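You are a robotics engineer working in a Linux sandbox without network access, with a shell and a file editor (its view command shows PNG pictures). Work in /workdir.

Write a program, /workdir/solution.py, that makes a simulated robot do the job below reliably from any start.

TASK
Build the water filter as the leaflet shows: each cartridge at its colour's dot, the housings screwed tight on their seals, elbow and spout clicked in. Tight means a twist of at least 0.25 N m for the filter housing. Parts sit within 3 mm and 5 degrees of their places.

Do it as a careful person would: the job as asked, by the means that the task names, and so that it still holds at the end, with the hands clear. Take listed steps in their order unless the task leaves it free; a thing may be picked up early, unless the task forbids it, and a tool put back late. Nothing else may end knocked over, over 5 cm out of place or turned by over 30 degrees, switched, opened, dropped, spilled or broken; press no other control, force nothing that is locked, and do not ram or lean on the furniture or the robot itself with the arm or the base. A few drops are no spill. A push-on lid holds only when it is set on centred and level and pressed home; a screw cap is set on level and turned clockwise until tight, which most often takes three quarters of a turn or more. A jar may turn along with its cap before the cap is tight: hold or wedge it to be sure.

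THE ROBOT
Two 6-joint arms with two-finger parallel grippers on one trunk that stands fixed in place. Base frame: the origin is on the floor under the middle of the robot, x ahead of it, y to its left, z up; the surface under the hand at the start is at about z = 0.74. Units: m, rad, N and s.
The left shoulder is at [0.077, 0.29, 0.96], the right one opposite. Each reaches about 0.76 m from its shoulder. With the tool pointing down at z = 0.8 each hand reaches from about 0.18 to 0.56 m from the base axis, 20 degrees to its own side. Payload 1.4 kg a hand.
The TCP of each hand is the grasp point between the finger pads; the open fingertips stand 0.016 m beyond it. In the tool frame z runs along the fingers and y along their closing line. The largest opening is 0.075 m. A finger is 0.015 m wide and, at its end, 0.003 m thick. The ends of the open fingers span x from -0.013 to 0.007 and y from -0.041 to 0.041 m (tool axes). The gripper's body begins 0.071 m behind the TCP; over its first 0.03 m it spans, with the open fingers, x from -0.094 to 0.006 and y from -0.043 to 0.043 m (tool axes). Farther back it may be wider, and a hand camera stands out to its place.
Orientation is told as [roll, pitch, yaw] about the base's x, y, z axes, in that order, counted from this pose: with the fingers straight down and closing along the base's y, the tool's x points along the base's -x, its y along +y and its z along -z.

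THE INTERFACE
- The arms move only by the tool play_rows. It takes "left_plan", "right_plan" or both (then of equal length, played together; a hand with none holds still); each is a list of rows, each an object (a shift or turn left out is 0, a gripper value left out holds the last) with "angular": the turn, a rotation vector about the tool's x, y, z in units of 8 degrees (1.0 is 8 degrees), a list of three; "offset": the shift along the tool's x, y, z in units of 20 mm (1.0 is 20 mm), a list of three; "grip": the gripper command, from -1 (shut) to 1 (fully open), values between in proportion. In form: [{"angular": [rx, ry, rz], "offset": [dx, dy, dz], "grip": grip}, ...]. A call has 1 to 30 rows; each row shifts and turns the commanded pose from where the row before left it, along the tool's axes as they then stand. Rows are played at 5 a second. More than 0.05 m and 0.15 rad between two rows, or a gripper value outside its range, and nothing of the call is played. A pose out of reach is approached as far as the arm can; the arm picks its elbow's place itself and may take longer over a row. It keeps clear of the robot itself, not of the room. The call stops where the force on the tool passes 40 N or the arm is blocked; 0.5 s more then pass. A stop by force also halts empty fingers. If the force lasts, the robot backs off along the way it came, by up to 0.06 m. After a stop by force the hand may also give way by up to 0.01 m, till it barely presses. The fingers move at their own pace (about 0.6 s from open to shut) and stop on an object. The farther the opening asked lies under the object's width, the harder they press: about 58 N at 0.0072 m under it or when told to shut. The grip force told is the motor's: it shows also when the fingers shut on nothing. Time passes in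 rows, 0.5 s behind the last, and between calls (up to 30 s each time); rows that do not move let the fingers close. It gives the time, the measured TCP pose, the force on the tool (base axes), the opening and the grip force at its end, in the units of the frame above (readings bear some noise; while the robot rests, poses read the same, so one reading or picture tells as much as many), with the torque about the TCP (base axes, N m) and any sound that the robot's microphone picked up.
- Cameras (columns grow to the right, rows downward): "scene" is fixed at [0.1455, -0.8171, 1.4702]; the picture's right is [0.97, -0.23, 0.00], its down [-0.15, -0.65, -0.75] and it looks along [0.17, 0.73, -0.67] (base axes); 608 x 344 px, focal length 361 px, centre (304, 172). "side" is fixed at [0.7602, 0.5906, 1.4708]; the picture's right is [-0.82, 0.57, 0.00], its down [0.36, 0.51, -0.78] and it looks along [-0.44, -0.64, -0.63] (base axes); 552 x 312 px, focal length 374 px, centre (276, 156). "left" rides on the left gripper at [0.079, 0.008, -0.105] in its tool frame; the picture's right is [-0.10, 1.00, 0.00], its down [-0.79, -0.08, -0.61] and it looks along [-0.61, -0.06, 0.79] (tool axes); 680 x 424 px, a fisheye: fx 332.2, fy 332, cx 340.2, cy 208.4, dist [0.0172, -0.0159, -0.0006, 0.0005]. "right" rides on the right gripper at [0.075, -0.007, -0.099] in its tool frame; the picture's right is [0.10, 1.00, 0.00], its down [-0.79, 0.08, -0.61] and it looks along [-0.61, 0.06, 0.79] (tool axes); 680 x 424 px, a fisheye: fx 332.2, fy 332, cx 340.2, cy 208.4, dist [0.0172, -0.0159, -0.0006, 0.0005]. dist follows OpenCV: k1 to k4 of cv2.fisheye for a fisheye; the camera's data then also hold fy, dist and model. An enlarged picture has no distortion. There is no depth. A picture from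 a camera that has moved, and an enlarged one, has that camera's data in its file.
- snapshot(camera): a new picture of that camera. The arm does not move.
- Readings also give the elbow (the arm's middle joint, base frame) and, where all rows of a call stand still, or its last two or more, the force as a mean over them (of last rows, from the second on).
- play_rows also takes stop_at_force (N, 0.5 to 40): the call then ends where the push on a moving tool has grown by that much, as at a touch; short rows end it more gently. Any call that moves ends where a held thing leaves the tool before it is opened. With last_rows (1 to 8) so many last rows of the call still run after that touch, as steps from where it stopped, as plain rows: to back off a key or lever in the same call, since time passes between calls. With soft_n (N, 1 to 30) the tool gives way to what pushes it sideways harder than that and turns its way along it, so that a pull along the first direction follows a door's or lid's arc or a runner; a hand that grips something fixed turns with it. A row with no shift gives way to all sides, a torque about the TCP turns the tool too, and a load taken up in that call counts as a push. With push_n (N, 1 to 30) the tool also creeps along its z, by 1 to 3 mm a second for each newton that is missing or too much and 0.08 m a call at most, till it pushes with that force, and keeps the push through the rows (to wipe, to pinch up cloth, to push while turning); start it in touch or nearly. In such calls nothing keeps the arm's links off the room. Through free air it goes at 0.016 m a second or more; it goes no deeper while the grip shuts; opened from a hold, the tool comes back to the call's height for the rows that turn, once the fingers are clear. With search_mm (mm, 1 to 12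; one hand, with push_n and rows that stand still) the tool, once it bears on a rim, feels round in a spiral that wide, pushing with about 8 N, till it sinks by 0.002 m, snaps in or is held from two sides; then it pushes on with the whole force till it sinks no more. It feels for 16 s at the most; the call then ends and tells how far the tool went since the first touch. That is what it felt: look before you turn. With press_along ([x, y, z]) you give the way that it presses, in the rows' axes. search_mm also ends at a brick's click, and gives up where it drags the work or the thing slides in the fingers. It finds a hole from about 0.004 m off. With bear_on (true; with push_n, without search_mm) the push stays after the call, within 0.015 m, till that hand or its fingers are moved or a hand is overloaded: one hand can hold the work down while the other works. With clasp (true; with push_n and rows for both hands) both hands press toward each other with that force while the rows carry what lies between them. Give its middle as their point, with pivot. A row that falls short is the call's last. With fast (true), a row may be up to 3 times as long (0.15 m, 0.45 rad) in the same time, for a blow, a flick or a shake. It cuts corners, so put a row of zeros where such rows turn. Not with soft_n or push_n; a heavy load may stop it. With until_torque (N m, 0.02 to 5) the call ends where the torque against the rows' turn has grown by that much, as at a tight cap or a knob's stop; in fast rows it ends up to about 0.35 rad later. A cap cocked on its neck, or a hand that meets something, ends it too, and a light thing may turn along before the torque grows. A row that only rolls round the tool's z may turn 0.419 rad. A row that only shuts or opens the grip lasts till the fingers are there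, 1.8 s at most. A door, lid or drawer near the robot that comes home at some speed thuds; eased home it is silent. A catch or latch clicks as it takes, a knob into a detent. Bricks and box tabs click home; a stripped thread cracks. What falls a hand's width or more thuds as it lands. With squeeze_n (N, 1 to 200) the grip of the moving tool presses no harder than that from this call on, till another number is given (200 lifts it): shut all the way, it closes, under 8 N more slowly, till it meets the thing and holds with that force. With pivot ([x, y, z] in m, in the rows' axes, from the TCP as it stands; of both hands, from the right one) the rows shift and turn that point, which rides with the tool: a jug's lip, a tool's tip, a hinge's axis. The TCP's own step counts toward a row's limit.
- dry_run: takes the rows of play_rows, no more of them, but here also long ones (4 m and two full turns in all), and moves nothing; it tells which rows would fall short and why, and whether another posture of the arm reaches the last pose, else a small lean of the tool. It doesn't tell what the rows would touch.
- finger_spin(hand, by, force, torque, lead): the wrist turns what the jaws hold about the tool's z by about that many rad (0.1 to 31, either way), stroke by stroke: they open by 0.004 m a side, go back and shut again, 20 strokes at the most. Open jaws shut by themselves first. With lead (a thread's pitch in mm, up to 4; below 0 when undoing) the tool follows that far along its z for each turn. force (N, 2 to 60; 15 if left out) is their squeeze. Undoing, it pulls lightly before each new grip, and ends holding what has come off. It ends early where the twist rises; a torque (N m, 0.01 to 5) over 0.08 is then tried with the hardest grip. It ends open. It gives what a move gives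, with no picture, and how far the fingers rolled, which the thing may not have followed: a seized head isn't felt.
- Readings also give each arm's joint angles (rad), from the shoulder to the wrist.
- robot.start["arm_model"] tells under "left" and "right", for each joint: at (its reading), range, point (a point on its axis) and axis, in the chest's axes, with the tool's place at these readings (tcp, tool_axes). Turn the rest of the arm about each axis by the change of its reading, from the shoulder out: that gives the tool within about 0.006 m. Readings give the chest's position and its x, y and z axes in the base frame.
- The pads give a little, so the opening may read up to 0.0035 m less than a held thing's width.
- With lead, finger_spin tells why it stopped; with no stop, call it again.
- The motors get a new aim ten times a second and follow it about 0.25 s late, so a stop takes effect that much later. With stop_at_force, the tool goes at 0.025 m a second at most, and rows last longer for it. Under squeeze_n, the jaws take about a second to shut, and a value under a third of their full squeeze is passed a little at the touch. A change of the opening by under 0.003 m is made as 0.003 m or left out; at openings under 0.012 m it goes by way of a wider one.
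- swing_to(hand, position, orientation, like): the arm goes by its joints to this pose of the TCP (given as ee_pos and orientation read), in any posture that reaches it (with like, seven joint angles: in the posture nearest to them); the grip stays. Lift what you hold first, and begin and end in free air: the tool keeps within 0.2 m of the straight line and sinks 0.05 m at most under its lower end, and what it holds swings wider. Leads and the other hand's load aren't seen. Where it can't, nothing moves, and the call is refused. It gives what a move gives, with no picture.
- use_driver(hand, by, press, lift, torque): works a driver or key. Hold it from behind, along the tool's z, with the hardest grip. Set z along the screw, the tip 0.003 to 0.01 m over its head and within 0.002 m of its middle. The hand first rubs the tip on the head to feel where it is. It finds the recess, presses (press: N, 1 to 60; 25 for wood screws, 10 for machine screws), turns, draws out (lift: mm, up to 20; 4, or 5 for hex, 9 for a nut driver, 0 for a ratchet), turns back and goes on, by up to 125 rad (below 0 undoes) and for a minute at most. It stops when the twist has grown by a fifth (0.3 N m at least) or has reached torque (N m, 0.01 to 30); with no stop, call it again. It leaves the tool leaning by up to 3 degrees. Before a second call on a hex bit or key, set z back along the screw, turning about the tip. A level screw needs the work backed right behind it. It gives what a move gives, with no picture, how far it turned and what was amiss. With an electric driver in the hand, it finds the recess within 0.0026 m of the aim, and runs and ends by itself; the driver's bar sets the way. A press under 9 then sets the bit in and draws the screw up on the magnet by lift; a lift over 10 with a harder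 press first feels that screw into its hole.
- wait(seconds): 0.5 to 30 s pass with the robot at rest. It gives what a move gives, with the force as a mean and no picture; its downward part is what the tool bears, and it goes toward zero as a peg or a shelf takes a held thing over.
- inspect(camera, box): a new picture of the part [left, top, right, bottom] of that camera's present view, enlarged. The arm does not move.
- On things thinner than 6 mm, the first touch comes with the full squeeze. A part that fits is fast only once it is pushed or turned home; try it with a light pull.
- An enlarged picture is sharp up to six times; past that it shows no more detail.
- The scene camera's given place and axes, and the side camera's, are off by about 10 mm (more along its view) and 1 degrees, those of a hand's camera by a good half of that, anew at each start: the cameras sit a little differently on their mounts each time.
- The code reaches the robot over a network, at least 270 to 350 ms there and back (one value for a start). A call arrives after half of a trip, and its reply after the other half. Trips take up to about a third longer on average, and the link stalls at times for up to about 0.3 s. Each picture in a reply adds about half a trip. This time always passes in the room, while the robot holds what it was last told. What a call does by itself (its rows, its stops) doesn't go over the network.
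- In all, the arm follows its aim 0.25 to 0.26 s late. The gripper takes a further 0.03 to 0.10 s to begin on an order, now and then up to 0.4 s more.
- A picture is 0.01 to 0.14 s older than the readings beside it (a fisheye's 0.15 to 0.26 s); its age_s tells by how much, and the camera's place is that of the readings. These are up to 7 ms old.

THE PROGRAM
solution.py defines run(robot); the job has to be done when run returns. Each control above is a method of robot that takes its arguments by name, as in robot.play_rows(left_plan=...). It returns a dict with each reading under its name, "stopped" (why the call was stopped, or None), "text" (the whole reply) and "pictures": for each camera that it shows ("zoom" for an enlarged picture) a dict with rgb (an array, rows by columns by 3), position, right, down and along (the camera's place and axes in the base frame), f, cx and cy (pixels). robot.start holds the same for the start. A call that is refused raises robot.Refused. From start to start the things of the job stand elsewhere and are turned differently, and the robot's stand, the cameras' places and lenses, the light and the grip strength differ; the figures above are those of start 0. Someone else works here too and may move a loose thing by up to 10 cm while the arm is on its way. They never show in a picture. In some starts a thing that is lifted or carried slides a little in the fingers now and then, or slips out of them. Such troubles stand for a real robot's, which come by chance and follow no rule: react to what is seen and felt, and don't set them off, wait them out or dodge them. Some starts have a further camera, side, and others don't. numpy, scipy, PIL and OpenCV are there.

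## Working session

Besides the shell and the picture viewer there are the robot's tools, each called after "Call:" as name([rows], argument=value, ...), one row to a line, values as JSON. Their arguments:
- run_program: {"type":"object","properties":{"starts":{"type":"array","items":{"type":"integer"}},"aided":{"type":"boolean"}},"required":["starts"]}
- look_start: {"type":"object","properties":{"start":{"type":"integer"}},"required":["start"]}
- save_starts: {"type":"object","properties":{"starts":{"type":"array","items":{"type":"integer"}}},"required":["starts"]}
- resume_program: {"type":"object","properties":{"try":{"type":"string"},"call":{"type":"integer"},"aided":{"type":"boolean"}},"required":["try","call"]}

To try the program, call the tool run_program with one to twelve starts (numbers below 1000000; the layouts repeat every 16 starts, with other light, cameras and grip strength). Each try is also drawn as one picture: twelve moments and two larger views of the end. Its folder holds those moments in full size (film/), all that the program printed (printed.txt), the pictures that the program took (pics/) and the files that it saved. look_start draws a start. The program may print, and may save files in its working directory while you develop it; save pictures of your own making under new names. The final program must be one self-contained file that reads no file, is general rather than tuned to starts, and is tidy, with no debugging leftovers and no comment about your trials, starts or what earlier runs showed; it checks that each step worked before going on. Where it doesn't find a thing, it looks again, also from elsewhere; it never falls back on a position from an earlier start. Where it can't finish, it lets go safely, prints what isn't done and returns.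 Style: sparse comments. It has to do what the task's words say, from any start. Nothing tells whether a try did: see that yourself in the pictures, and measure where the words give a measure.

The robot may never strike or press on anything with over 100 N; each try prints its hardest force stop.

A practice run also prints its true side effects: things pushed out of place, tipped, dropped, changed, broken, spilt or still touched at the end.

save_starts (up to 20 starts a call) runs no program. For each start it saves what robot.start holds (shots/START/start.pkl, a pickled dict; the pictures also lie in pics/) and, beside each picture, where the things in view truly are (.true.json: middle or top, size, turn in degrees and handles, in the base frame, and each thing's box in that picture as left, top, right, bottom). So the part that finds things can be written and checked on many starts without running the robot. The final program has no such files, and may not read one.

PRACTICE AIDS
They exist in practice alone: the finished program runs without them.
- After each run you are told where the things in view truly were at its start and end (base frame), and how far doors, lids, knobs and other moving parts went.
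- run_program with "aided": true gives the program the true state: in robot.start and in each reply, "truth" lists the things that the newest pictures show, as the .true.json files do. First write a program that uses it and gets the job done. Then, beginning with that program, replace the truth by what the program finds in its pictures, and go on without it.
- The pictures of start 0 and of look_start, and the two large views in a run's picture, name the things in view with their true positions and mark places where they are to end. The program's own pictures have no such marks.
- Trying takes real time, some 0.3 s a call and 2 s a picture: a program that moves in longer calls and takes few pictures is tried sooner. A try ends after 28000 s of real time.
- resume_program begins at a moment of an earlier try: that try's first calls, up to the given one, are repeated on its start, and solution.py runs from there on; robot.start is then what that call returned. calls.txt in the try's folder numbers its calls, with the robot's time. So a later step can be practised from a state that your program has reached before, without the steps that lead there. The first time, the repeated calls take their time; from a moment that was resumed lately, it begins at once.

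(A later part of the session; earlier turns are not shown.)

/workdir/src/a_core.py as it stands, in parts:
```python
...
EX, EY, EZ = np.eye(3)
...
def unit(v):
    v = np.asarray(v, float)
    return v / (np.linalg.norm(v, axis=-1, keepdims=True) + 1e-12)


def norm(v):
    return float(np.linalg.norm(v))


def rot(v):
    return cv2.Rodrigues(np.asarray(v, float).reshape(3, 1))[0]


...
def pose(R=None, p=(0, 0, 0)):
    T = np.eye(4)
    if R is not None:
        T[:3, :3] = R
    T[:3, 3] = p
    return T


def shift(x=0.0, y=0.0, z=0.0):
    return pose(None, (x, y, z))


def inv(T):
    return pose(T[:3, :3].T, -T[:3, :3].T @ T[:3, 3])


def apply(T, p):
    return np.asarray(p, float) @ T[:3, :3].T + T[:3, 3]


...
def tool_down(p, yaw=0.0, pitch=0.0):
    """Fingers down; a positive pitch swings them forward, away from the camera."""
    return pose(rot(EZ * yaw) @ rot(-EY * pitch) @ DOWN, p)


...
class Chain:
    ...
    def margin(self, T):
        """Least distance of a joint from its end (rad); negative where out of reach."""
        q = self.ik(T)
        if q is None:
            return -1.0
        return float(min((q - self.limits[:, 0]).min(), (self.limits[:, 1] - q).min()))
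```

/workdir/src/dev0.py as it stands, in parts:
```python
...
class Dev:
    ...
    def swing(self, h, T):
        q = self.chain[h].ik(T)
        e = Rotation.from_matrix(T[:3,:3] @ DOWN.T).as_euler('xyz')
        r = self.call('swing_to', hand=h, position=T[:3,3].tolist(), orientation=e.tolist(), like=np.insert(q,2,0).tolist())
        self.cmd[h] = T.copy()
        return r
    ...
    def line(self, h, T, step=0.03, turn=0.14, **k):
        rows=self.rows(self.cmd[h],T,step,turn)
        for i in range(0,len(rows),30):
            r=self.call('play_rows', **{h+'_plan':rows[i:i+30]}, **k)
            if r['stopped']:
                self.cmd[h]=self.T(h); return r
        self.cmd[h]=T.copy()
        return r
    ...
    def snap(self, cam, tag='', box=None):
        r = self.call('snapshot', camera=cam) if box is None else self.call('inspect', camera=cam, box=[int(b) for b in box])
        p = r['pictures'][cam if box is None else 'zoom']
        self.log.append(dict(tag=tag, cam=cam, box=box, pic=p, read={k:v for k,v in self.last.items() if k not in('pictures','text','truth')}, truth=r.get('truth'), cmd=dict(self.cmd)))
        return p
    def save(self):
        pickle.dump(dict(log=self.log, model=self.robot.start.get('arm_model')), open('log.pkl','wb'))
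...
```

Call:
run_program(starts=[1,2,7,13], aided=true)

```text
start 1: the program ran to its end; ended at 120 s after 110 calls; force stops 0; side effects: none; picture: runs/004_start1/film.png
truly, at the start (base frame, m): water filter base middle [0.469, 0.025, 0.77], turned 131.0 degrees; red seal middle [0.258, 0.098, 0.751], turned -91.0 degrees; white filter cartridge middle [0.223, -0.382, 0.789], turned 133.0 degrees; red seal middle [0.256, 0.008, 0.751], turned -91.0 degrees; black filter cartridge middle [0.316, -0.201, 0.789], turned 120.0 degrees; red seal middle [0.255, -0.082, 0.751], turned -91.0 degrees; green filter cartridge middle [0.31, -0.397, 0.789], turned -3.0 degrees; filter housing middle [0.241, 0.23, 0.769], turned -35.0 degrees; filter housing middle [0.273, 0.408, 0.769], turned 39.0 degrees; filter housing middle [0.485, 0.29, 0.769], turned 146.0 degrees; swan-neck spout middle [0.493, -0.259, 0.747], turned -86.0 degrees; blue inlet elbow middle [0.407, -0.403, 0.748], turned -104.0 degrees; wooden rest middle [0.256, 0.008, 0.744], turned -91.0 degrees
truly, at the end (base frame, m): water filter base middle [0.469, 0.025, 0.77], turned 131.0 degrees; red seal middle [0.258, 0.098, 0.751], turned -91.0 degrees; white filter cartridge middle [0.223, -0.382, 0.789], turned 133.0 degrees; red seal middle [0.256, 0.008, 0.751], turned -91.0 degrees; black filter cartridge middle [0.316, -0.201, 0.789], turned 120.0 degrees; red seal middle [0.255, -0.082, 0.751], turned -91.0 degrees; green filter cartridge middle [0.31, -0.397, 0.789], turned -3.0 degrees; filter housing middle [0.241, 0.23, 0.769], turned -35.0 degrees; filter housing middle [0.273, 0.408, 0.769], turned 39.0 degrees; filter housing middle [0.485, 0.29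, 0.769], turned 146.0 degrees; swan-neck spout middle [0.493, -0.259, 0.747], turned -86.0 degrees; blue inlet elbow middle [0.407, -0.403, 0.748], turned -104.0 degrees; wooden rest middle [0.256, 0.008, 0.744], turned -91.0 degrees; leaflet middle [0.745, 0.02, 0.873], turned -91.0 degrees
1638 0.9037] [-0.6179  3.6471 -5.5451] [1.0348 1.1062 0.5881]
left [ 0.42 -0.08] [0.4499 0.0373 0.8885] [-0.2508 -1.033   4.9033] [-0.8004 -0.1498 -0.3312]
left [-1.14  0.67] [0.4027 0.099  0.8763] [ 1.1161  2.1824 -3.9363] [0.5566 0.9799 0.8085]
left [0.4  0.16] [0.3932 0.0321 0.9223] [-0.8018  0.1735  2.4905] [-0.7001 -0.3204 -0.2424]
left [-0.41  0.31] [0.3694 0.0255 0.965 ] [-0.4901 -2.326   2.4078] [-1.0898 -0.2921  0.0768]
left [0.22 0.69] [0.3672 0.0214 0.87  ] [ 0.6336 -0.3486 -3.8647] [ 0.5296  1.0889 -0.4748]
left [-0.49  0.35] [0.4002 0.1185 0.917 ] [-0.999   1.5513 -6.4751] [0.5295 0.5448 0.5401]
left [0.67 0.38] [0.3707 0.0028 0.9192] [-0.2728 -1.0304  2.3774] [-0.6922 -0.1068 -0.2433]
left [-1.1   0.23] [0.4369 0.0446 0.879 ] [-0.3627  0.2171  4.0052] [-0.0366 -0.8125  0.2625]
left [ 0.74 -0.02] [0.4486 0.0423 0.9329] [1.0882 0.8486 2.6745] [ 0.1922 -0.8701 -0.3522]
left [-0.29  0.87] [0.3241 0.0815 0.8612] [-0.1695 -1.2937 -2.6118] [0.1048 1.2878 0.2084]
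right [0.8  0.42] [ 0.4201 -0.0477  0.9431] [-1.4114 -0.2011  2.2985] [-0.0973 -0.8067  0.2416]
right [0.6  0.38] [ 0.4084 -0.0466  0.9396] [3.0678 2.4602 3.1937] [ 0.602  -0.5322  0.6426]
right [0.77 0.47] [ 0.3608 -0.0187  0.9504] [-0.5202  0.9693 -3.0215] [-0.5031  0.9555  0.4968]
right [-0.99  0.07] [0.4204 0.0237 0.9353] [-0.5602  0.0999  3.6451] [-0.0018 -0.9005  0.4516]
right [-0.61 -0.03] [0.4157 0.0098 0.9461] [-0.5106 -0.355   2.7118] [ 0.0389 -0.6017 -0.4826]
right [0.8  0.62] [ 0.3494 -0.0372  0.883 ] [-0.3255  0.4131 -4.1586] [-0.2328  0.8949 -0.0811]
right [-0.87 -0.37] [ 0.4448 -0.0286  0.9728] [ 0.0616 -0.5276  1.9454] [-0.0691 -0.7126  0.3405]
right [0.2  0.86] [ 0.3123 -0.0114  0.8931] [-0.3674  0.2404 -3.5697] [-0.4267  0.9467 -0.2548]
right [1.16 0.44] [ 0.4495 -0.0055  0.8784] [-0.1814 -0.4648  4.3813] [ 0.2399 -0.6687 -0.4328]
right [-1.15  0.43] [0.4273 0.0434 0.8747] [ 0.4233 -0.8237  3.5851] [0.5026 0.0028 0.2709]
right [0.84 0.57] [ 0.4065 -0.1066  0.8931] [ 0.1244 -0.0792 -4.4634] [-0.537   1.0088 -0.1922]
right [-0.84  0.42] [0.4118 0.054  0.8809] [-0.7502  0.2767  4.4768] [ 0.8859 -0.1249  0.2781]
right [0.06 0.22] [0.4229 0.0253 0.8823] [1.1844 0.9055 4.2016] [ 0.2699 -1.1473 -0.1674]
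right [-0.58  0.79] [0.3876 0.0796 0.8689] [-2.1183  3.1494  3.4529] [0.6748 0.209  0.4245]
right [-0.31  0.48] [0.3871 0.0253 0.8839] [-0.2279 -0.806  -6.104 ] [-0.8971  0.3103 -0.604 ]
right [-0.06  0.43] [0.3458 0.0177 0.9475] [ 1.8937 -2.6637 -7.8747] [-0.6945  0.2343 -0.6225]

start 2: the program ran to its end; ended at 124 s after 110 calls; force stops 0; side effects: none; picture: runs/004_start2/film.png
truly, at the start (base frame, m): water filter base middle [0.49, -0.016, 0.77], turned -90.0 degrees; red seal middle [0.259, -0.004, 0.751], turned -95.0 degrees; white filter cartridge middle [0.249, -0.478, 0.789], turned 151.0 degrees; red seal middle [0.252, -0.094, 0.751], turned -95.0 degrees; black filter cartridge middle [0.237, -0.276, 0.789], turned 157.0 degrees; red seal middle [0.245, -0.183, 0.751], turned -95.0 degrees; green filter cartridge middle [0.391, -0.497, 0.789], turned -150.0 degrees; filter housing middle [0.199, 0.168, 0.769], turned 90.0 degrees; filter housing middle [0.233, 0.314, 0.798], turned -79.0 degrees; filter housing middle [0.343, 0.156, 0.769], turned -180.0 degrees; swan-neck spout middle [0.477, -0.286, 0.747], turned -89.0 degrees; blue inlet elbow middle [0.444, -0.38, 0.748], turned -62.0 degrees; wooden rest middle [0.252, -0.094, 0.744], turned -95.0 degrees
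truly, at the end (base frame, m): water filter base middle [0.49, -0.016, 0.77], turned -90.0 degrees; red seal middle [0.259, -0.004, 0.751], turned -95.0 degrees; white filter cartridge middle [0.249, -0.478, 0.789], turned 151.0 degrees; red seal middle [0.252, -0.094, 0.751], turned -95.0 degrees; black filter cartridge middle [0.237, -0.276, 0.789], turned 157.0 degrees; red seal middle [0.245, -0.183, 0.751], turned -95.0 degrees; green filter cartridge middle [0.391, -0.497, 0.789], turned -150.0 degrees; filter housing middle [0.199, 0.168, 0.769], turned 90.0 degrees; filter housing middle [0.233, 0.314, 0.798], turned -79.0 degrees; filter housing middle [0.343, 0.156, 0.769], turned -180.0 degrees; swan-neck spout middle [0.477, -0.286, 0.747], turned -89.0 degrees; blue inlet elbow middle [0.444, -0.38, 0.748], turned -62.0 degrees; wooden rest middle [0.252, -0.094, 0.744], turned -95.0 degrees; leaflet middle [0.698, -0.07, 0.873], turned -93.0 degrees
3] [ 0.294   0.746  -0.3829]
left [0.4  0.16] [ 0.4142 -0.0089  0.9223] [-0.0018  1.0735  3.5905] [-0.3948 -0.3163 -0.1397]
left [-0.41  0.31] [ 0.3904 -0.0155  0.965 ] [-0.6901 -0.426   3.3078] [-0.8039 -0.0404  0.0173]
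left [0.22 0.69] [ 0.3882 -0.0196  0.87  ] [ 1.0336 -0.2486 -3.8647] [ 0.5919  0.5772 -0.1068]
left [-0.49  0.35] [0.4212 0.0775 0.917 ] [ -1.399    1.7513 -11.9751] [1.0509 1.3067 0.5761]
left [0.67 0.38] [ 0.3917 -0.0382  0.9192] [-0.5728 -0.1304  1.6774] [-0.4539 -0.0621 -0.3894]
left [-1.1   0.23] [0.4579 0.0036 0.879 ] [-0.9627  0.0171  4.5052] [-0.1383 -0.7393  0.2358]
left [ 0.74 -0.02] [0.4696 0.0013 0.9329] [ 1.5882 -1.3514  5.0745] [-0.2596 -0.9702 -0.4611]
left [-0.29  0.87] [0.3451 0.0405 0.8612] [ 0.2305  0.1063 -3.2118] [0.177  0.8497 0.0235]
left [-0.5   0.11] [0.4691 0.0294 0.8768] [ 3.1876 -2.8222  9.698 ] [-0.3621 -1.8093  0.1099]
left [0.16 0.1 ] [0.4271 0.0022 0.9233] [ -5.4494   2.8243 -12.8581] [ 0.7045  2.0918 -0.1587]
right [0.6  0.38] [ 0.4294 -0.0876  0.9396] [-3.1322 -2.3398  1.7937] [-0.6305 -0.3445  0.3357]
right [-0.89  0.84] [0.3867 0.0576 0.873 ] [-0.1356  1.8697  4.5825] [ 0.8526 -0.085   0.3038]
right [0.77 0.47] [ 0.3818 -0.0597  0.9504] [-0.3202 -0.0307 -3.7215] [-0.8601  0.4486 -0.4414]
right [-0.99  0.07] [ 0.4414 -0.0173  0.9353] [-0.7602 -0.3001  3.8451] [-0.0966 -0.9635  0.5669]
right [-0.61 -0.03] [ 0.4367 -0.0312  0.9461] [0.3894 0.445  3.5118] [ 0.0067 -0.6484 -0.3105]
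right [0.8  0.62] [ 0.3704 -0.0782  0.883 ] [-0.3255 -0.0869 -4.0586] [-0.0649  1.0622 -0.3739]
right [-0.87 -0.37] [ 0.4658 -0.0696  0.9728] [-0.6384 -0.8276  2.2454] [-0.4626 -1.0459  0.3427]
right [0.2  0.86] [ 0.3333 -0.0524  0.8931] [ 0.5326  0.5404 -2.2697] [ 0.0303  0.8033 -0.2975]
right [-0.3   0.33] [0.4469 0.007  0.8906] [0.0057 0.5823 5.5291] [ 0.0688 -1.1191  0.6793]
right [1.16 0.44] [ 0.4705 -0.0465  0.8784] [-1.2814  0.5352 -6.2187] [-0.7529  0.7818 -0.2209]
right [-1.15  0.43] [0.4483 0.0024 0.8747] [ 0.8233 -0.7237  3.5851] [ 0.871  -0.1186  0.2168]
right [0.84 0.57] [ 0.4275 -0.1476  0.8931] [-0.8756 -0.8792 -4.7634] [-0.6434  0.9755 -0.3678]
right [-0.84  0.42] [0.4328 0.013  0.8809] [-0.2502  1.6767  4.0768] [ 1.0416 -0.1266  0.323 ]
right [0.06 0.22] [ 0.4439 -0.0157  0.8823] [1.0844 0.7055 4.6016] [ 0.2549 -0.9191 -0.4543]
right [-0.58  0.79] [0.4086 0.0386 0.8689] [-0.7183  3.2494  3.9529] [0.8794 0.0727 0.2657]
right [-0.31  0.48] [ 0.4081 -0.0157  0.8839] [ 1.8721  0.094  -2.504 ] [-0.4824 -0.0608 -0.9142]

start 7: the program ran to its end; ended at 126 s after 110 calls; force stops 0; side effects: none; picture: runs/004_start7/film.png
truly, at the start (base frame, m): water filter base middle [0.427, -0.038, 0.77], turned -88.0 degrees; red seal middle [0.316, 0.05, 0.751], turned -90.0 degrees; white filter cartridge middle [0.295, -0.341, 0.789], turned -26.0 degrees; red seal middle [0.317, -0.04, 0.751], turned -90.0 degrees; black filter cartridge middle [0.278, -0.258, 0.789], turned -157.0 degrees; red seal middle [0.318, -0.13, 0.751], turned -90.0 degrees; green filter cartridge middle [0.289, -0.489, 0.789], turned 156.0 degrees; filter housing middle [0.285, 0.245, 0.769], turned 138.0 degrees; filter housing middle [0.345,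 0.356, 0.769], turned 2.0 degrees; filter housing middle [0.48, 0.213, 0.769], turned -139.0 degrees; swan-neck spout middle [0.468, -0.314, 0.747], turned -84.0 degrees; blue inlet elbow middle [0.555, -0.424, 0.748], turned -56.0 degrees; wooden rest middle [0.317, -0.04, 0.744], turned -90.0 degrees
truly, at the end (base frame, m): water filter base middle [0.427, -0.038, 0.77], turned -88.0 degrees; red seal middle [0.316, 0.05, 0.751], turned -90.0 degrees; white filter cartridge middle [0.295, -0.341, 0.789], turned -26.0 degrees; red seal middle [0.317, -0.04, 0.751], turned -90.0 degrees; black filter cartridge middle [0.278, -0.258, 0.789], turned -157.0 degrees; red seal middle [0.318, -0.13, 0.751], turned -90.0 degrees; green filter cartridge middle [0.289, -0.489, 0.789], turned 156.0 degrees; filter housing middle [0.285, 0.245, 0.769], turned 138.0 degrees; filter housing middle [0.345, 0.356, 0.769], turned 2.0 degrees; filter housing middle [0.48, 0.213, 0.769], turned -139.0 degrees; swan-neck spout middle [0.468, -0.314, 0.747], turned -84.0 degrees; blue inlet elbow middle [0.555, -0.424, 0.748], turned -56.0 degrees; wooden rest middle [0.317, -0.04, 0.744], turned -90.0 degrees; leaflet middle [0.757, 0.012, 0.873], turned -79.0 degrees
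0994 -0.5569 -0.4781]
left [-1.24  0.48] [0.4274 0.1008 0.9037] [ 0.9821  1.3471 -5.1451] [0.6927 0.7069 0.1988]
left [ 0.42 -0.08] [ 0.4079 -0.0257  0.8885] [-0.3508  0.267   5.6033] [-0.957  -0.2196 -0.2025]
left [-1.14  0.67] [0.3607 0.036  0.8763] [ 0.0161  0.2824 -3.9363] [0.0687 0.9426 0.3773]
left [0.4  0.16] [ 0.3512 -0.0309  0.9223] [-0.9018  1.6735  2.1905] [-0.7892 -0.1109 -0.0117]
left [-0.41  0.31] [ 0.3274 -0.0375  0.965 ] [-0.7901 -0.526   2.1078] [-1.1218 -0.0948  0.4441]
left [0.22 0.69] [ 0.3252 -0.0416  0.87  ] [ 1.3336 -0.2486 -4.1647] [ 0.7864  0.7346 -0.3269]
left [-0.49  0.35] [0.3582 0.0555 0.917 ] [-0.999   0.7513 -8.8751] [0.7377 0.8236 0.444 ]
left [0.67 0.38] [ 0.3287 -0.0602  0.9192] [-1.4728  0.2696  2.3774] [-0.4837  0.0602 -0.2535]
left [-1.1   0.23] [ 0.3949 -0.0184  0.879 ] [-2.7627  2.4171  3.8052] [ 0.5009 -0.3508  0.4479]
left [ 0.74 -0.02] [ 0.4066 -0.0207  0.9329] [-0.6118  0.2486 -0.9255] [ 0.2484 -0.5086 -0.6984]
right [-0.29  0.87] [0.2821 0.0185 0.8612] [-2.3695 -1.2937  1.7882] [0.1995 0.664  0.2822]
right [0.67 0.07] [ 0.403  -0.0413  0.9134] [ 2.1528 -1.0677  3.1176] [ 0.0276 -1.2404 -0.3205]
right [0.65 0.18] [ 0.4102 -0.0964  0.972 ] [ 5.1001 -0.8995 -2.9329] [-0.4581 -0.6532 -0.7874]
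right [0.8  0.42] [ 0.3781 -0.1107  0.9431] [ 1.4886 -1.4011 -3.2015] [-0.6009  0.5668 -0.6214]
right [-0.14  0.08] [ 0.4223 -0.039   0.8885] [ 0.468  -0.1038  4.0629] [ 0.664  -0.2999  0.0761]
right [0.16 0.1 ] [ 0.3641 -0.0198  0.9233] [ -2.4494   1.7243 -12.3581] [-0.2952  1.4671 -0.139 ]
right [0.6  0.38] [ 0.3664 -0.1096  0.9396] [ 0.9678 -0.5398 -2.9063] [-0.78    0.5336 -0.6584]
right [-0.8  0.3] [0.3391 0.0444 0.9392] [-1.2888  1.1662  3.3273] [0.7021 0.0217 0.1615]
right [0.77 0.47] [ 0.3188 -0.0817  0.9504] [ 0.6798  0.5693 -1.9215] [-0.9276  0.224  -0.5447]
right [-0.99  0.07] [ 0.3784 -0.0393  0.9353] [-0.8602 -1.0001  1.3451] [-0.3031 -0.9625  0.5594]
right [-0.61 -0.03] [ 0.3737 -0.0532  0.9461] [-0.1106 -0.355   1.4118] [ 0.0073 -0.6484 -0.1959]
right [-0.96  0.1 ] [ 0.3805 -0.0055  0.9646] [-0.7891  0.9957  2.7065] [0.7641 0.0865 0.3418]
right [0.8  0.62] [ 0.3074 -0.1002  0.883 ] [-0.1255  0.8131 -1.1586] [ 0.1526  0.713  -0.2661]
right [-0.87 -0.37] [ 0.4028 -0.0916  0.9728] [-1.4384 -0.7276  0.5454] [-0.3477 -0.7379  0.4025]
right [1.16 0.05] [ 0.4128 -0.0277  0.8812] [-2.4411  0.3656  4.0321] [ 0.6023  0.1205 -0.1489]
right [-0.58  0.32] [0.3749 0.0026 0.9142] [ 1.5058  2.3167 -5.1895] [0.4841 0.3962 0.0289]

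start 13: the program ran to its end; ended at 127 s after 110 calls; force stops 0; side effects: none; picture: runs/004_start13/film.png
truly, at the start (base frame, m): water filter base middle [0.478, -0.017, 0.77], turned -108.0 degrees; red seal middle [0.288, 0.068, 0.751], turned -86.0 degrees; white filter cartridge middle [0.313, -0.195, 0.789], turned 117.0 degrees; red seal middle [0.295, -0.022, 0.751], turned -86.0 degrees; black filter cartridge middle [0.263, -0.275, 0.789], turned -1.0 degrees; red seal middle [0.302, -0.112, 0.751], turned -86.0 degrees; green filter cartridge middle [0.435, -0.508, 0.789], turned 172.0 degrees; filter housing middle [0.289, 0.207, 0.769], turned -152.0 degrees; filter housing middle [0.38, 0.387, 0.769], turned 148.0 degrees; filter housing middle [0.583, 0.237, 0.769], turned 169.0 degrees; swan-neck spout middle [0.506, -0.289, 0.747], turned -89.0 degrees; blue inlet elbow middle [0.522, -0.425, 0.748], turned -89.0 degrees; wooden rest middle [0.295, -0.022, 0.744], turned -86.0 degrees
truly, at the end (base frame, m): water filter base middle [0.478, -0.017, 0.77], turned -108.0 degrees; red seal middle [0.288, 0.068, 0.751], turned -86.0 degrees; white filter cartridge middle [0.313, -0.195, 0.789], turned 117.0 degrees; red seal middle [0.295, -0.022, 0.751], turned -86.0 degrees; black filter cartridge middle [0.263, -0.275, 0.789], turned -1.0 degrees; red seal middle [0.302, -0.112, 0.751], turned -86.0 degrees; green filter cartridge middle [0.435, -0.508, 0.789], turned 172.0 degrees; filter housing middle [0.289, 0.207, 0.769], turned -152.0 degrees; filter housing middle [0.38, 0.387, 0.769], turned 148.0 degrees; filter housing middle [0.583, 0.237, 0.769], turned 169.0 degrees; swan-neck spout middle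 [0.506, -0.289, 0.747], turned -89.0 degrees; blue inlet elbow middle [0.522, -0.425, 0.748], turned -89.0 degrees; wooden rest middle [0.295, -0.022, 0.744], turned -86.0 degrees; leaflet middle [0.746, -0.047, 0.873], turned -96.0 degrees
3   5.0033] [-0.9464 -0.5279 -0.1957]
left [-1.14  0.67] [0.4117 0.057  0.8763] [-0.1839  0.6824 -4.3363] [0.2151 1.1645 0.5018]
left [0.4  0.16] [ 0.4022 -0.0099  0.9223] [-0.6018  0.3735  3.2905] [-0.7969 -0.2368 -0.2507]
left [-0.41  0.31] [ 0.3784 -0.0165  0.965 ] [-0.9901 -1.226   2.3078] [-0.9317  0.074   0.3664]
left [0.22 0.69] [ 0.3762 -0.0206  0.87  ] [ 0.1336  0.6514 -4.6647] [ 0.725   1.0163 -0.1   ]
left [-0.49  0.35] [0.4092 0.0765 0.917 ] [ 0.301   1.4513 -8.6751] [0.7422 0.3683 0.5222]
left [0.67 0.38] [ 0.3797 -0.0392  0.9192] [-0.9728 -0.6304  2.0774] [-0.7639 -0.0159 -0.4719]
left [-1.1   0.23] [0.4459 0.0026 0.879 ] [ 0.2373 -0.3829  4.9052] [-0.0865 -0.7134  0.35  ]
left [ 0.74 -0.02] [0.4576 0.0003 0.9329] [ 0.5882 -0.0514  3.5745] [-0.061  -1.1015 -0.2342]
left [-0.29  0.87] [0.3331 0.0395 0.8612] [ 0.3305  0.1063 -3.7118] [0.0569 1.1226 0.2653]
left [-0.5   0.11] [0.4571 0.0284 0.8768] [ 1.9876 -0.8222  4.398 ] [ 0.0682 -1.2589  0.35  ]
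right [0.8  0.42] [ 0.4291 -0.0897  0.9431] [-3.2114 -2.1011  0.3985] [-0.7469 -0.3258  0.3716]
right [0.6  0.38] [ 0.4174 -0.0886  0.9396] [-0.0322  0.3602 -0.8063] [0.2215 0.3877 0.2105]
right [-0.89  0.84] [0.3747 0.0566 0.873 ] [-1.3356  0.7697  2.6825] [ 0.8328  0.3954 -0.0059]
right [0.77 0.47] [ 0.3698 -0.0607  0.9504] [ 0.6798  0.3693 -3.8215] [-0.8913  0.2578 -0.2898]
right [-0.99  0.07] [ 0.4294 -0.0183  0.9353] [-1.2602 -0.6001  3.0451] [-0.2698 -0.8042  0.6076]
right [-0.61 -0.03] [ 0.4247 -0.0322  0.9461] [-0.5106  0.245   1.6118] [-0.0857 -0.5824 -0.079 ]
right [0.8  0.62] [ 0.3584 -0.0792  0.883 ] [ 0.7745  0.4131 -2.5586] [ 0.1359  0.8604 -0.0857]
right [-0.87 -0.37] [ 0.4538 -0.0706  0.9728] [-0.9384 -1.0276  1.6454] [-0.6717 -0.7987  0.2347]
right [0.2  0.86] [ 0.3213 -0.0534  0.8931] [ 0.0326  1.3404 -3.1697] [ 0.1083  0.994  -0.0542]
right [-0.3   0.33] [0.4349 0.006  0.8906] [0.2057 0.2823 4.0291] [-0.2957 -0.8297  0.5275]
right [1.16 0.44] [ 0.4585 -0.0475  0.8784] [-0.7814  0.2352 -6.2187] [-0.8783  0.4952 -0.2511]
right [-1.15  0.43] [0.4363 0.0014 0.8747] [-0.0767 -0.7237  2.7851] [0.8898 0.1191 0.1792]
right [0.84 0.57] [ 0.4155 -0.1486  0.8931] [-0.4756 -0.4792 -4.3634] [-0.7011  0.8264 -0.058 ]
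right [-0.84  0.42] [0.4208 0.012  0.8809] [-1.1502  0.5767  3.2768] [ 0.6524 -0.1228  0.1531]
right [0.06 0.22] [ 0.4319 -0.0167  0.8823] [ 0.7844 -0.2945  3.7016] [ 0.0335 -0.931  -0.3348]
right [-0.58  0.79] [0.3966 0.0376 0.8689] [0.7817 6.1494 7.4529] [ 1.7908 -0.4015  0.5856]
```

```bash
cd /workdir; ls runs; cat runs/*4_start1/printed.txt
```

```text
002_start1
003_start1
004_start1
004_start13
004_start2
004_start7
left [0.03 0.84] [ 0.2976 -0.0249  0.8854] [-0.8742 -3.3222  7.1684] [-0.9149  0.2292 -0.1795]
left [-0.2   0.68] [0.3625 0.0371 0.9013] [ 0.8939  0.6004 -2.5064] [ 0.6156 -0.006   0.6188]
left [0.02 0.26] [0.4219 0.0408 0.8719] [1.4799 1.3397 4.1747] [ 0.2384 -1.1891 -0.0948]
left [-1.09  0.71] [0.4353 0.1816 0.8937] [-0.2804  0.9209 -4.7231] [0.6309 0.7417 0.2657]
left [-0.91  0.23] [0.4632 0.0882 0.9035] [ 1.0548 -2.1725  4.3632] [-1.3025 -0.5761 -0.3337]
left [-1.24  0.48] [0.4694 0.1638 0.9037] [-0.6179  3.6471 -5.5451] [1.0348 1.1062 0.5881]
left [ 0.42 -0.08] [0.4499 0.0373 0.8885] [-0.2508 -1.033   4.9033] [-0.8004 -0.1498 -0.3312]
left [-1.14  0.67] [0.4027 0.099  0.8763] [ 1.1161  2.1824 -3.9363] [0.5566 0.9799 0.8085]
left [0.4  0.16] [0.3932 0.0321 0.9223] [-0.8018  0.1735  2.4905] [-0.7001 -0.3204 -0.2424]
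left [-0.41  0.31] [0.3694 0.0255 0.965 ] [-0.4901 -2.326   2.4078] [-1.0898 -0.2921  0.0768]
left [0.22 0.69] [0.3672 0.0214 0.87  ] [ 0.6336 -0.3486 -3.8647] [ 0.5296  1.0889 -0.4748]
left [-0.49  0.35] [0.4002 0.1185 0.917 ] [-0.999   1.5513 -6.4751] [0.5295 0.5448 0.5401]
left [0.67 0.38] [0.3707 0.0028 0.9192] [-0.2728 -1.0304  2.3774] [-0.6922 -0.1068 -0.2433]
left [-1.1   0.23] [0.4369 0.0446 0.879 ] [-0.3627  0.2171  4.0052] [-0.0366 -0.8125  0.2625]
left [ 0.74 -0.02] [0.4486 0.0423 0.9329] [1.0882 0.8486 2.6745] [ 0.1922 -0.8701 -0.3522]
left [-0.29  0.87] [0.3241 0.0815 0.8612] [-0.1695 -1.2937 -2.6118] [0.1048 1.2878 0.2084]
right [0.8  0.42] [ 0.4201 -0.0477  0.9431] [-1.4114 -0.2011  2.2985] [-0.0973 -0.8067  0.2416]
right [0.6  0.38] [ 0.4084 -0.0466  0.9396] [3.0678 2.4602 3.1937] [ 0.602  -0.5322  0.6426]
right [0.77 0.47] [ 0.3608 -0.0187  0.9504] [-0.5202  0.9693 -3.0215] [-0.5031  0.9555  0.4968]
right [-0.99  0.07] [0.4204 0.0237 0.9353] [-0.5602  0.0999  3.6451] [-0.0018 -0.9005  0.4516]
right [-0.61 -0.03] [0.4157 0.0098 0.9461] [-0.5106 -0.355   2.7118] [ 0.0389 -0.6017 -0.4826]
right [0.8  0.62] [ 0.3494 -0.0372  0.883 ] [-0.3255  0.4131 -4.1586] [-0.2328  0.8949 -0.0811]
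right [-0.87 -0.37] [ 0.4448 -0.0286  0.9728] [ 0.0616 -0.5276  1.9454] [-0.0691 -0.7126  0.3405]
right [0.2  0.86] [ 0.3123 -0.0114  0.8931] [-0.3674  0.2404 -3.5697] [-0.4267  0.9467 -0.2548]
right [1.16 0.44] [ 0.4495 -0.0055  0.8784] [-0.1814 -0.4648  4.3813] [ 0.2399 -0.6687 -0.4328]
right [-1.15  0.43] [0.4273 0.0434 0.8747] [ 0.4233 -0.8237  3.5851] [0.5026 0.0028 0.2709]
right [0.84 0.57] [ 0.4065 -0.1066  0.8931] [ 0.1244 -0.0792 -4.4634] [-0.537   1.0088 -0.1922]
right [-0.84  0.42] [0.4118 0.054  0.8809] [-0.7502  0.2767  4.4768] [ 0.8859 -0.1249  0.2781]
right [0.06 0.22] [0.4229 0.0253 0.8823] [1.1844 0.9055 4.2016] [ 0.2699 -1.1473 -0.1674]
right [-0.58  0.79] [0.3876 0.0796 0.8689] [-2.1183  3.1494  3.4529] [0.6748 0.209  0.4245]
right [-0.31  0.48] [0.3871 0.0253 0.8839] [-0.2279 -0.806  -6.104 ] [-0.8971  0.3103 -0.604 ]
right [-0.06  0.43] [0.3458 0.0177 0.9475] [ 1.8937 -2.6637 -7.8747] [-0.6945  0.2343 -0.6225]
```

```bash
cd /workdir && cat > src/b_cam.py <<'EOF'


# ---------------------------------------------------------------- pictures

class View:
    """A picture with its lens; T is the camera's pose as read."""

    def __init__(self, pic):
        self.rgb = np.asarray(pic['rgb'])
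        self.h, self.w = self.rgb.shape[:2]
        self.f = np.array([pic['f'], pic.get('fy', pic['f'])], float)
        self.c = np.array([pic['cx'], pic['cy']], float) - CENTRE_SHIFT
        self.k = np.array(pic['dist'], float) if pic.get('model') == 'fisheye' else None
        R = np.array([pic['right'], pic['down'], pic['along']], float).T
        self.T = pose(Rotation.from_matrix(R).as_matrix(), pic['position'])

    def bend(self, th):
        t = th * th
        return th * (1 + t * (self.k[0] + t * (self.k[1] + t * (self.k[2] + t * self.k[3]))))

    def pixel(self, p):
        """Pixels of points in the camera's frame."""
        if self.k is None:
            return self.c + self.f * p[..., :2] / np.maximum(p[..., 2:], 1e-4)
        r = np.hypot(p[..., 0], p[..., 1]) + 1e-12
        th = np.arctan2(r, p[..., 2])
        d = np.where(th < 1.4, self.bend(np.minimum(th, 1.4)), 3.0)
        return self.c + self.f * p[..., :2] * (d / r)[..., None]

    def ray(self, uv):
        m = (np.asarray(uv, float) - self.c) / self.f
        if self.k is None:
            return unit(np.concatenate([m, np.ones_like(m[..., :1])], -1))
        d = np.linalg.norm(m, axis=-1, keepdims=True) + 1e-12
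        th = d.copy()
        for _ in range(6):
            th = th + (d - self.bend(th))
        return np.concatenate([m / d * np.sin(th), np.cos(th)], -1)

    def project(self, p):
        return self.pixel(apply(inv(self.T), p))

    def on_plane(self, uv, z):
        d = self.ray(uv) @ self.T[:3, :3].T
        return self.T[:3, 3] + d * (z - self.T[2, 3]) / np.minimum(d[..., 2:], -1e-3)

CENTRE_SHIFT = 0.5
EOF
cat > exp1.py <<'EOF'
def run(robot):
    d = Dev(robot)
    d.truth = robot.start['truth']
    things = list(d.truth)
    def get(n): return [t for t in things if n in t['name']]
    def look(h, p, yaw, pitch, dist, size, tag, a=22, roll=0):
        p=np.array(p,float)
        R=tool_down([0,0,0],yaw,pitch)[:3,:3]@rot(EX*roll); a=np.radians(a)
        cam=p-R@np.array([-np.sin(a),0,np.cos(a)])*dist
        T=pose(R,cam-R@np.array([0.079,0,-0.105]))
        if d.chain[h].margin(T)<0.02: print('cannot',tag,d.chain[h].margin(T)); return
        U=T.copy(); U[2,3]=max(T[2,3],0.92)
        try:
            if d.cmd[h][2,3]<0.92: V=d.cmd[h].copy(); V[2,3]=0.92; d.line(h,V)
            d.swing(h,U)
        except Exception as e: print(tag,e); return
        d.line(h,T)
        v=View(d.snap(h,tag))
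        uv=v.project(p); s=size/dist*332/2
        d.snap(h,tag+'_z',box=[max(0,uv[0]-s*1.6),max(0,uv[1]-s),min(680,uv[0]+s*1.6),min(424,uv[1]+s)])
        return v
    d.swing('left', tool_down([0.25,0.38,1.0],0,0.3))
    e=get('elbow')[0]['centre']
    look('right',e,0,0.0,0.19,0.09,'elbow1')
    look('right',e,-0.9,0.3,0.19,0.09,'elbow2')
    s=np.array(get('spout')[0]['centre'])
    look('right',s,0,-0.15,0.24,0.2,'spout1',a=15)
    look('right',s+[-0.075,0.04,0],0,0.0,0.19,0.08,'spout2')
    look('right',s+[-0.075,0.04,0],-0.9,0.3,0.19,0.08,'spout3')
    b=get('base')[0]; c=np.array(b['centre']); y=np.radians(b['yaw']); ax=np.array([np.cos(y),np.sin(y),0])
    look('right',c+ax*0.12+[0,0,0.015],0,0.0,0.2,0.11,'out1')
    look('right',c+ax*0.12+[0,0,0.015],0,0.8,0.23,0.11,'out2',a=28)
    look('right',np.array(get('green')[0]['centre'])+[0,0,0.03],0,0.1,0.24,0.12,'green')
    look('right',get('seal')[1]['centre'],0,0.0,0.19,0.1,'seal',a=15)
    d.line('right',shift(z=0.08)@d.cmd['right'])
    d.swing('right', tool_down([0.25,-0.38,1.0],0,0.3))
    look('left',c-ax*0.12+[0,0,0.015],0,0.0,0.2,0.11,'in1')
    look('left',c-ax*0.12+[0,0,0.015],0,0.8,0.23,0.11,'in2',a=28)
    for i,t in enumerate(get('housing')):
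        look('left',t['centre'],0,0.2,0.23,0.13,'h%d'%i)
        look('left',t['centre'],-1.2,0.5,0.24,0.13,'hh%d'%i)
    look('left',[0.73,0.0,0.85],-0.3,0.7,0.40,0.3,'leaf',a=25)
    d.line('left',shift(z=0.05)@d.cmd['left'])
    # the grippers look at each other
    d.swing('left', tool_down([0.36,0.16,0.95],-1.4,0.75))
    for k,(yaw,pitch) in enumerate([(0,0),(1.57,0),(-1.2,0)]):
        d.swing('right', tool_down([0.36,-0.12,0.93],yaw,pitch))
        d.snap('left','grip%d'%k); d.snap('left','grip%d_z'%k,box=[140,80,540,330])
    d.save()
EOF
cat src/a_core.py src/b_cam.py src/dev0.py exp1.py > solution.py
```

```text
(no output)
```

Call:
run_program(starts=[7], aided=true)

```text
start 7: the program ran to its end; ended at 101 s after 91 calls; force stops 0; side effects: none; picture: runs/005_start7/film.png
truly, at the start (base frame, m): water filter base middle [0.427, -0.038, 0.77], turned -88.0 degrees; red seal middle [0.316, 0.05, 0.751], turned -90.0 degrees; white filter cartridge middle [0.295, -0.341, 0.789], turned -26.0 degrees; red seal middle [0.317, -0.04, 0.751], turned -90.0 degrees; black filter cartridge middle [0.278, -0.258, 0.789], turned -157.0 degrees; red seal middle [0.318, -0.13, 0.751], turned -90.0 degrees; green filter cartridge middle [0.289, -0.489, 0.789], turned 156.0 degrees; filter housing middle [0.285, 0.245, 0.769], turned 138.0 degrees; filter housing middle [0.345, 0.356, 0.769], turned 2.0 degrees; filter housing middle [0.48, 0.213, 0.769], turned -139.0 degrees; swan-neck spout middle [0.468, -0.314, 0.747], turned -84.0 degrees; blue inlet elbow middle [0.555, -0.424, 0.748], turned -56.0 degrees; wooden rest middle [0.317, -0.04, 0.744], turned -90.0 degrees
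truly, at the end (base frame, m): water filter base middle [0.427, -0.038, 0.77], turned -88.0 degrees; red seal middle [0.316, 0.05, 0.751], turned -90.0 degrees; white filter cartridge middle [0.295, -0.341, 0.789], turned -26.0 degrees; red seal middle [0.317, -0.04, 0.751], turned -90.0 degrees; black filter cartridge middle [0.278, -0.258, 0.789], turned -157.0 degrees; red seal middle [0.318, -0.13, 0.751], turned -90.0 degrees; green filter cartridge middle [0.289, -0.489, 0.789], turned 156.0 degrees; filter housing middle [0.285, 0.245, 0.769], turned 138.0 degrees; filter housing middle [0.345, 0.356, 0.769], turned 2.0 degrees; filter housing middle [0.48, 0.213, 0.769], turned -139.0 degrees; swan-neck spout middle [0.43, -0.398, 0.747], turned -77.0 degrees; blue inlet elbow middle [0.555, -0.424, 0.748], turned -56.0 degrees; wooden rest middle [0.317, -0.04, 0.744], turned -90.0 degrees; leaflet middle [0.757, 0.012, 0.873], turned -79.0 degrees
cannot elbow1 -1.0
cannot spout1 -1.0
```

```bash
cd /workdir; cat > tmp/mont.py <<'EOF'
import sys,pickle,cv2,numpy as np,re
L=pickle.load(open(sys.argv[1]+'/log.pkl','rb'))['log']
pat=sys.argv[2]; cols=int(sys.argv[3]) if len(sys.argv)>3 else 2
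sc=float(sys.argv[4]) if len(sys.argv)>4 else 1
ims=[]
for i,l in enumerate(L):
    if re.search(pat,l['tag']):
        im=cv2.resize(l['pic']['rgb'][:,:,::-1].copy(),(680,424)); cv2.putText(im,f"{i} {l['tag']}",(5,20),0,0.7,(0,255,255),2); ims.append(im)
while len(ims)%cols: ims.append(ims[0]*0)
cv2.imwrite('tmp/m.png',cv2.resize(np.vstack([np.hstack(ims[i:i+cols]) for i in range(0,len(ims),cols)]),None,fx=sc,fy=sc,interpolation=cv2.INTER_AREA))
EOF
python3 tmp/mont.py runs/005_start7 '(elbow|spout|out|in|green|seal).*_z' 3 0.9
```

```text
(no output)
```

View /workdir/tmp/m.png

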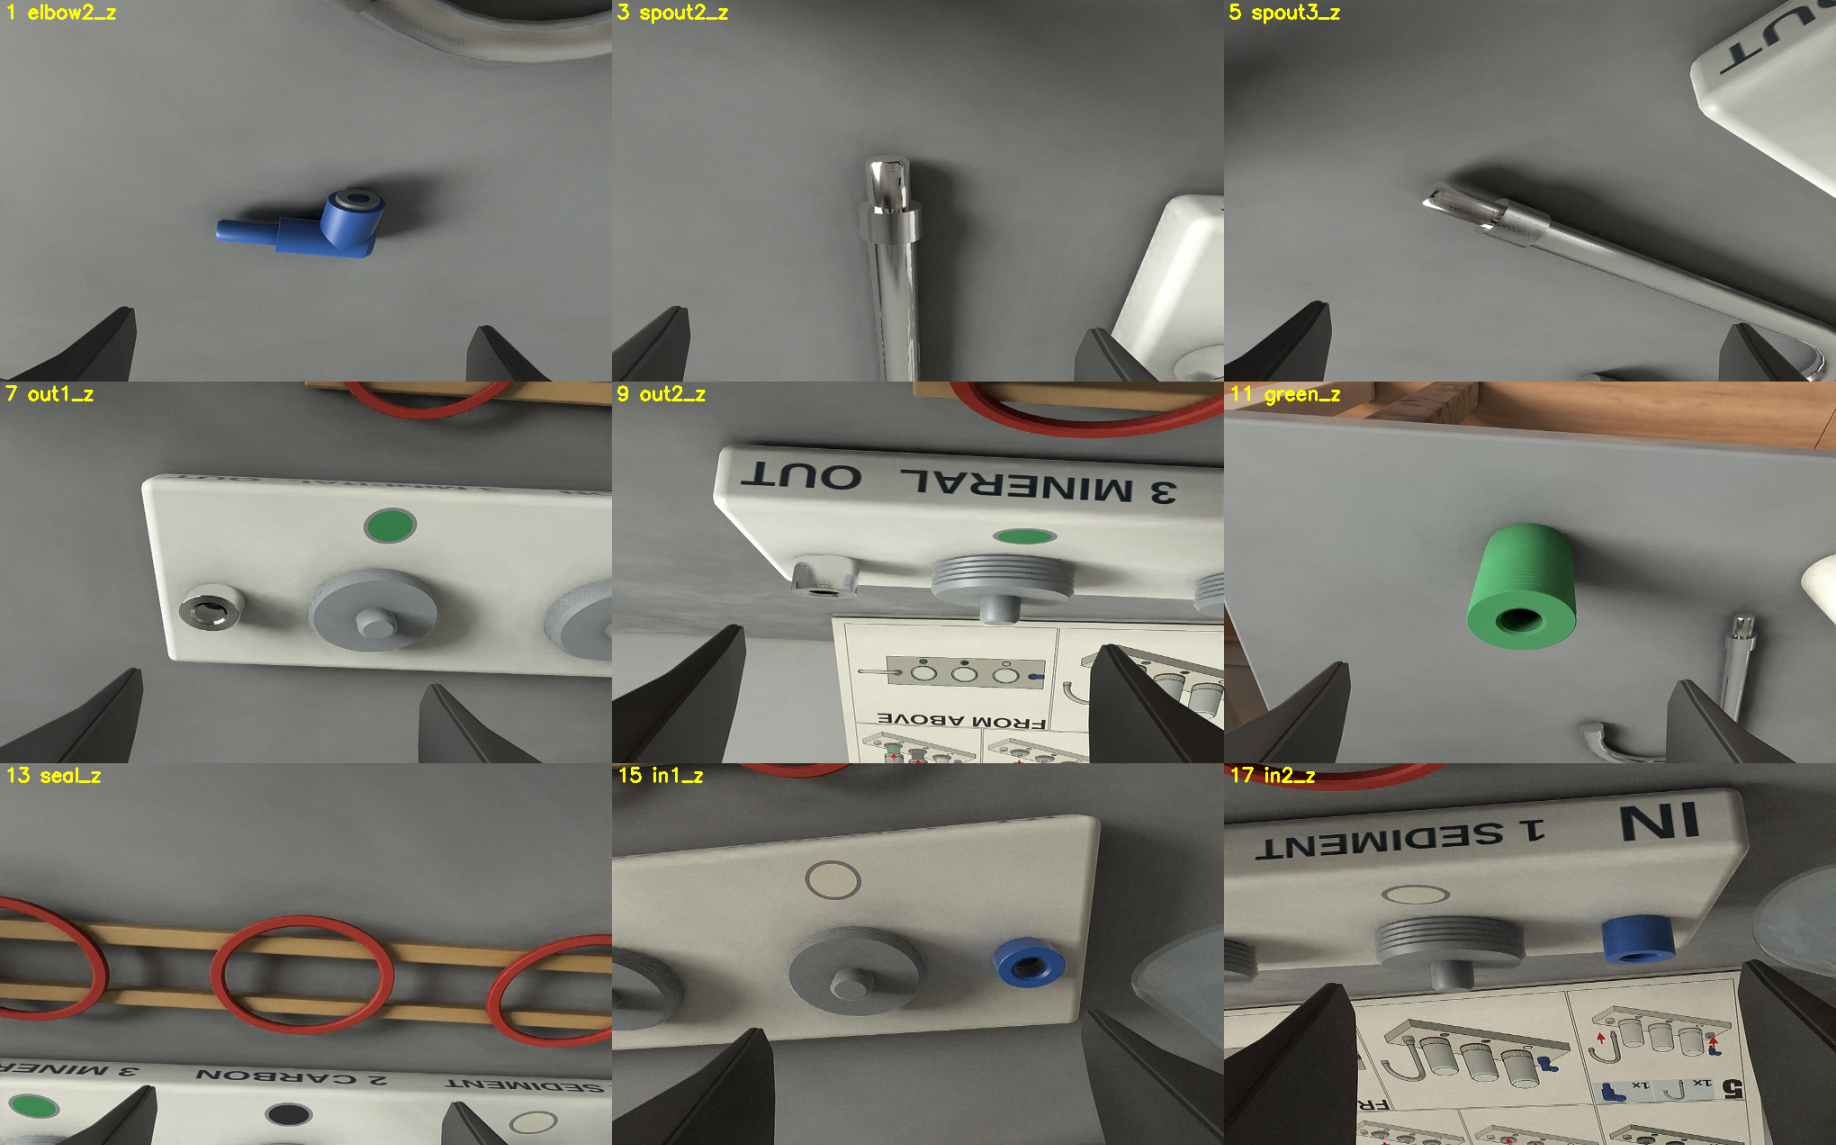

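```bash
cd /workdir; python3 tmp/mont.py runs/005_start7 '^(h[0-2]|hh1|leaf|grip).*_z|grip0' 3 0.9
```

```text
(no output)
```

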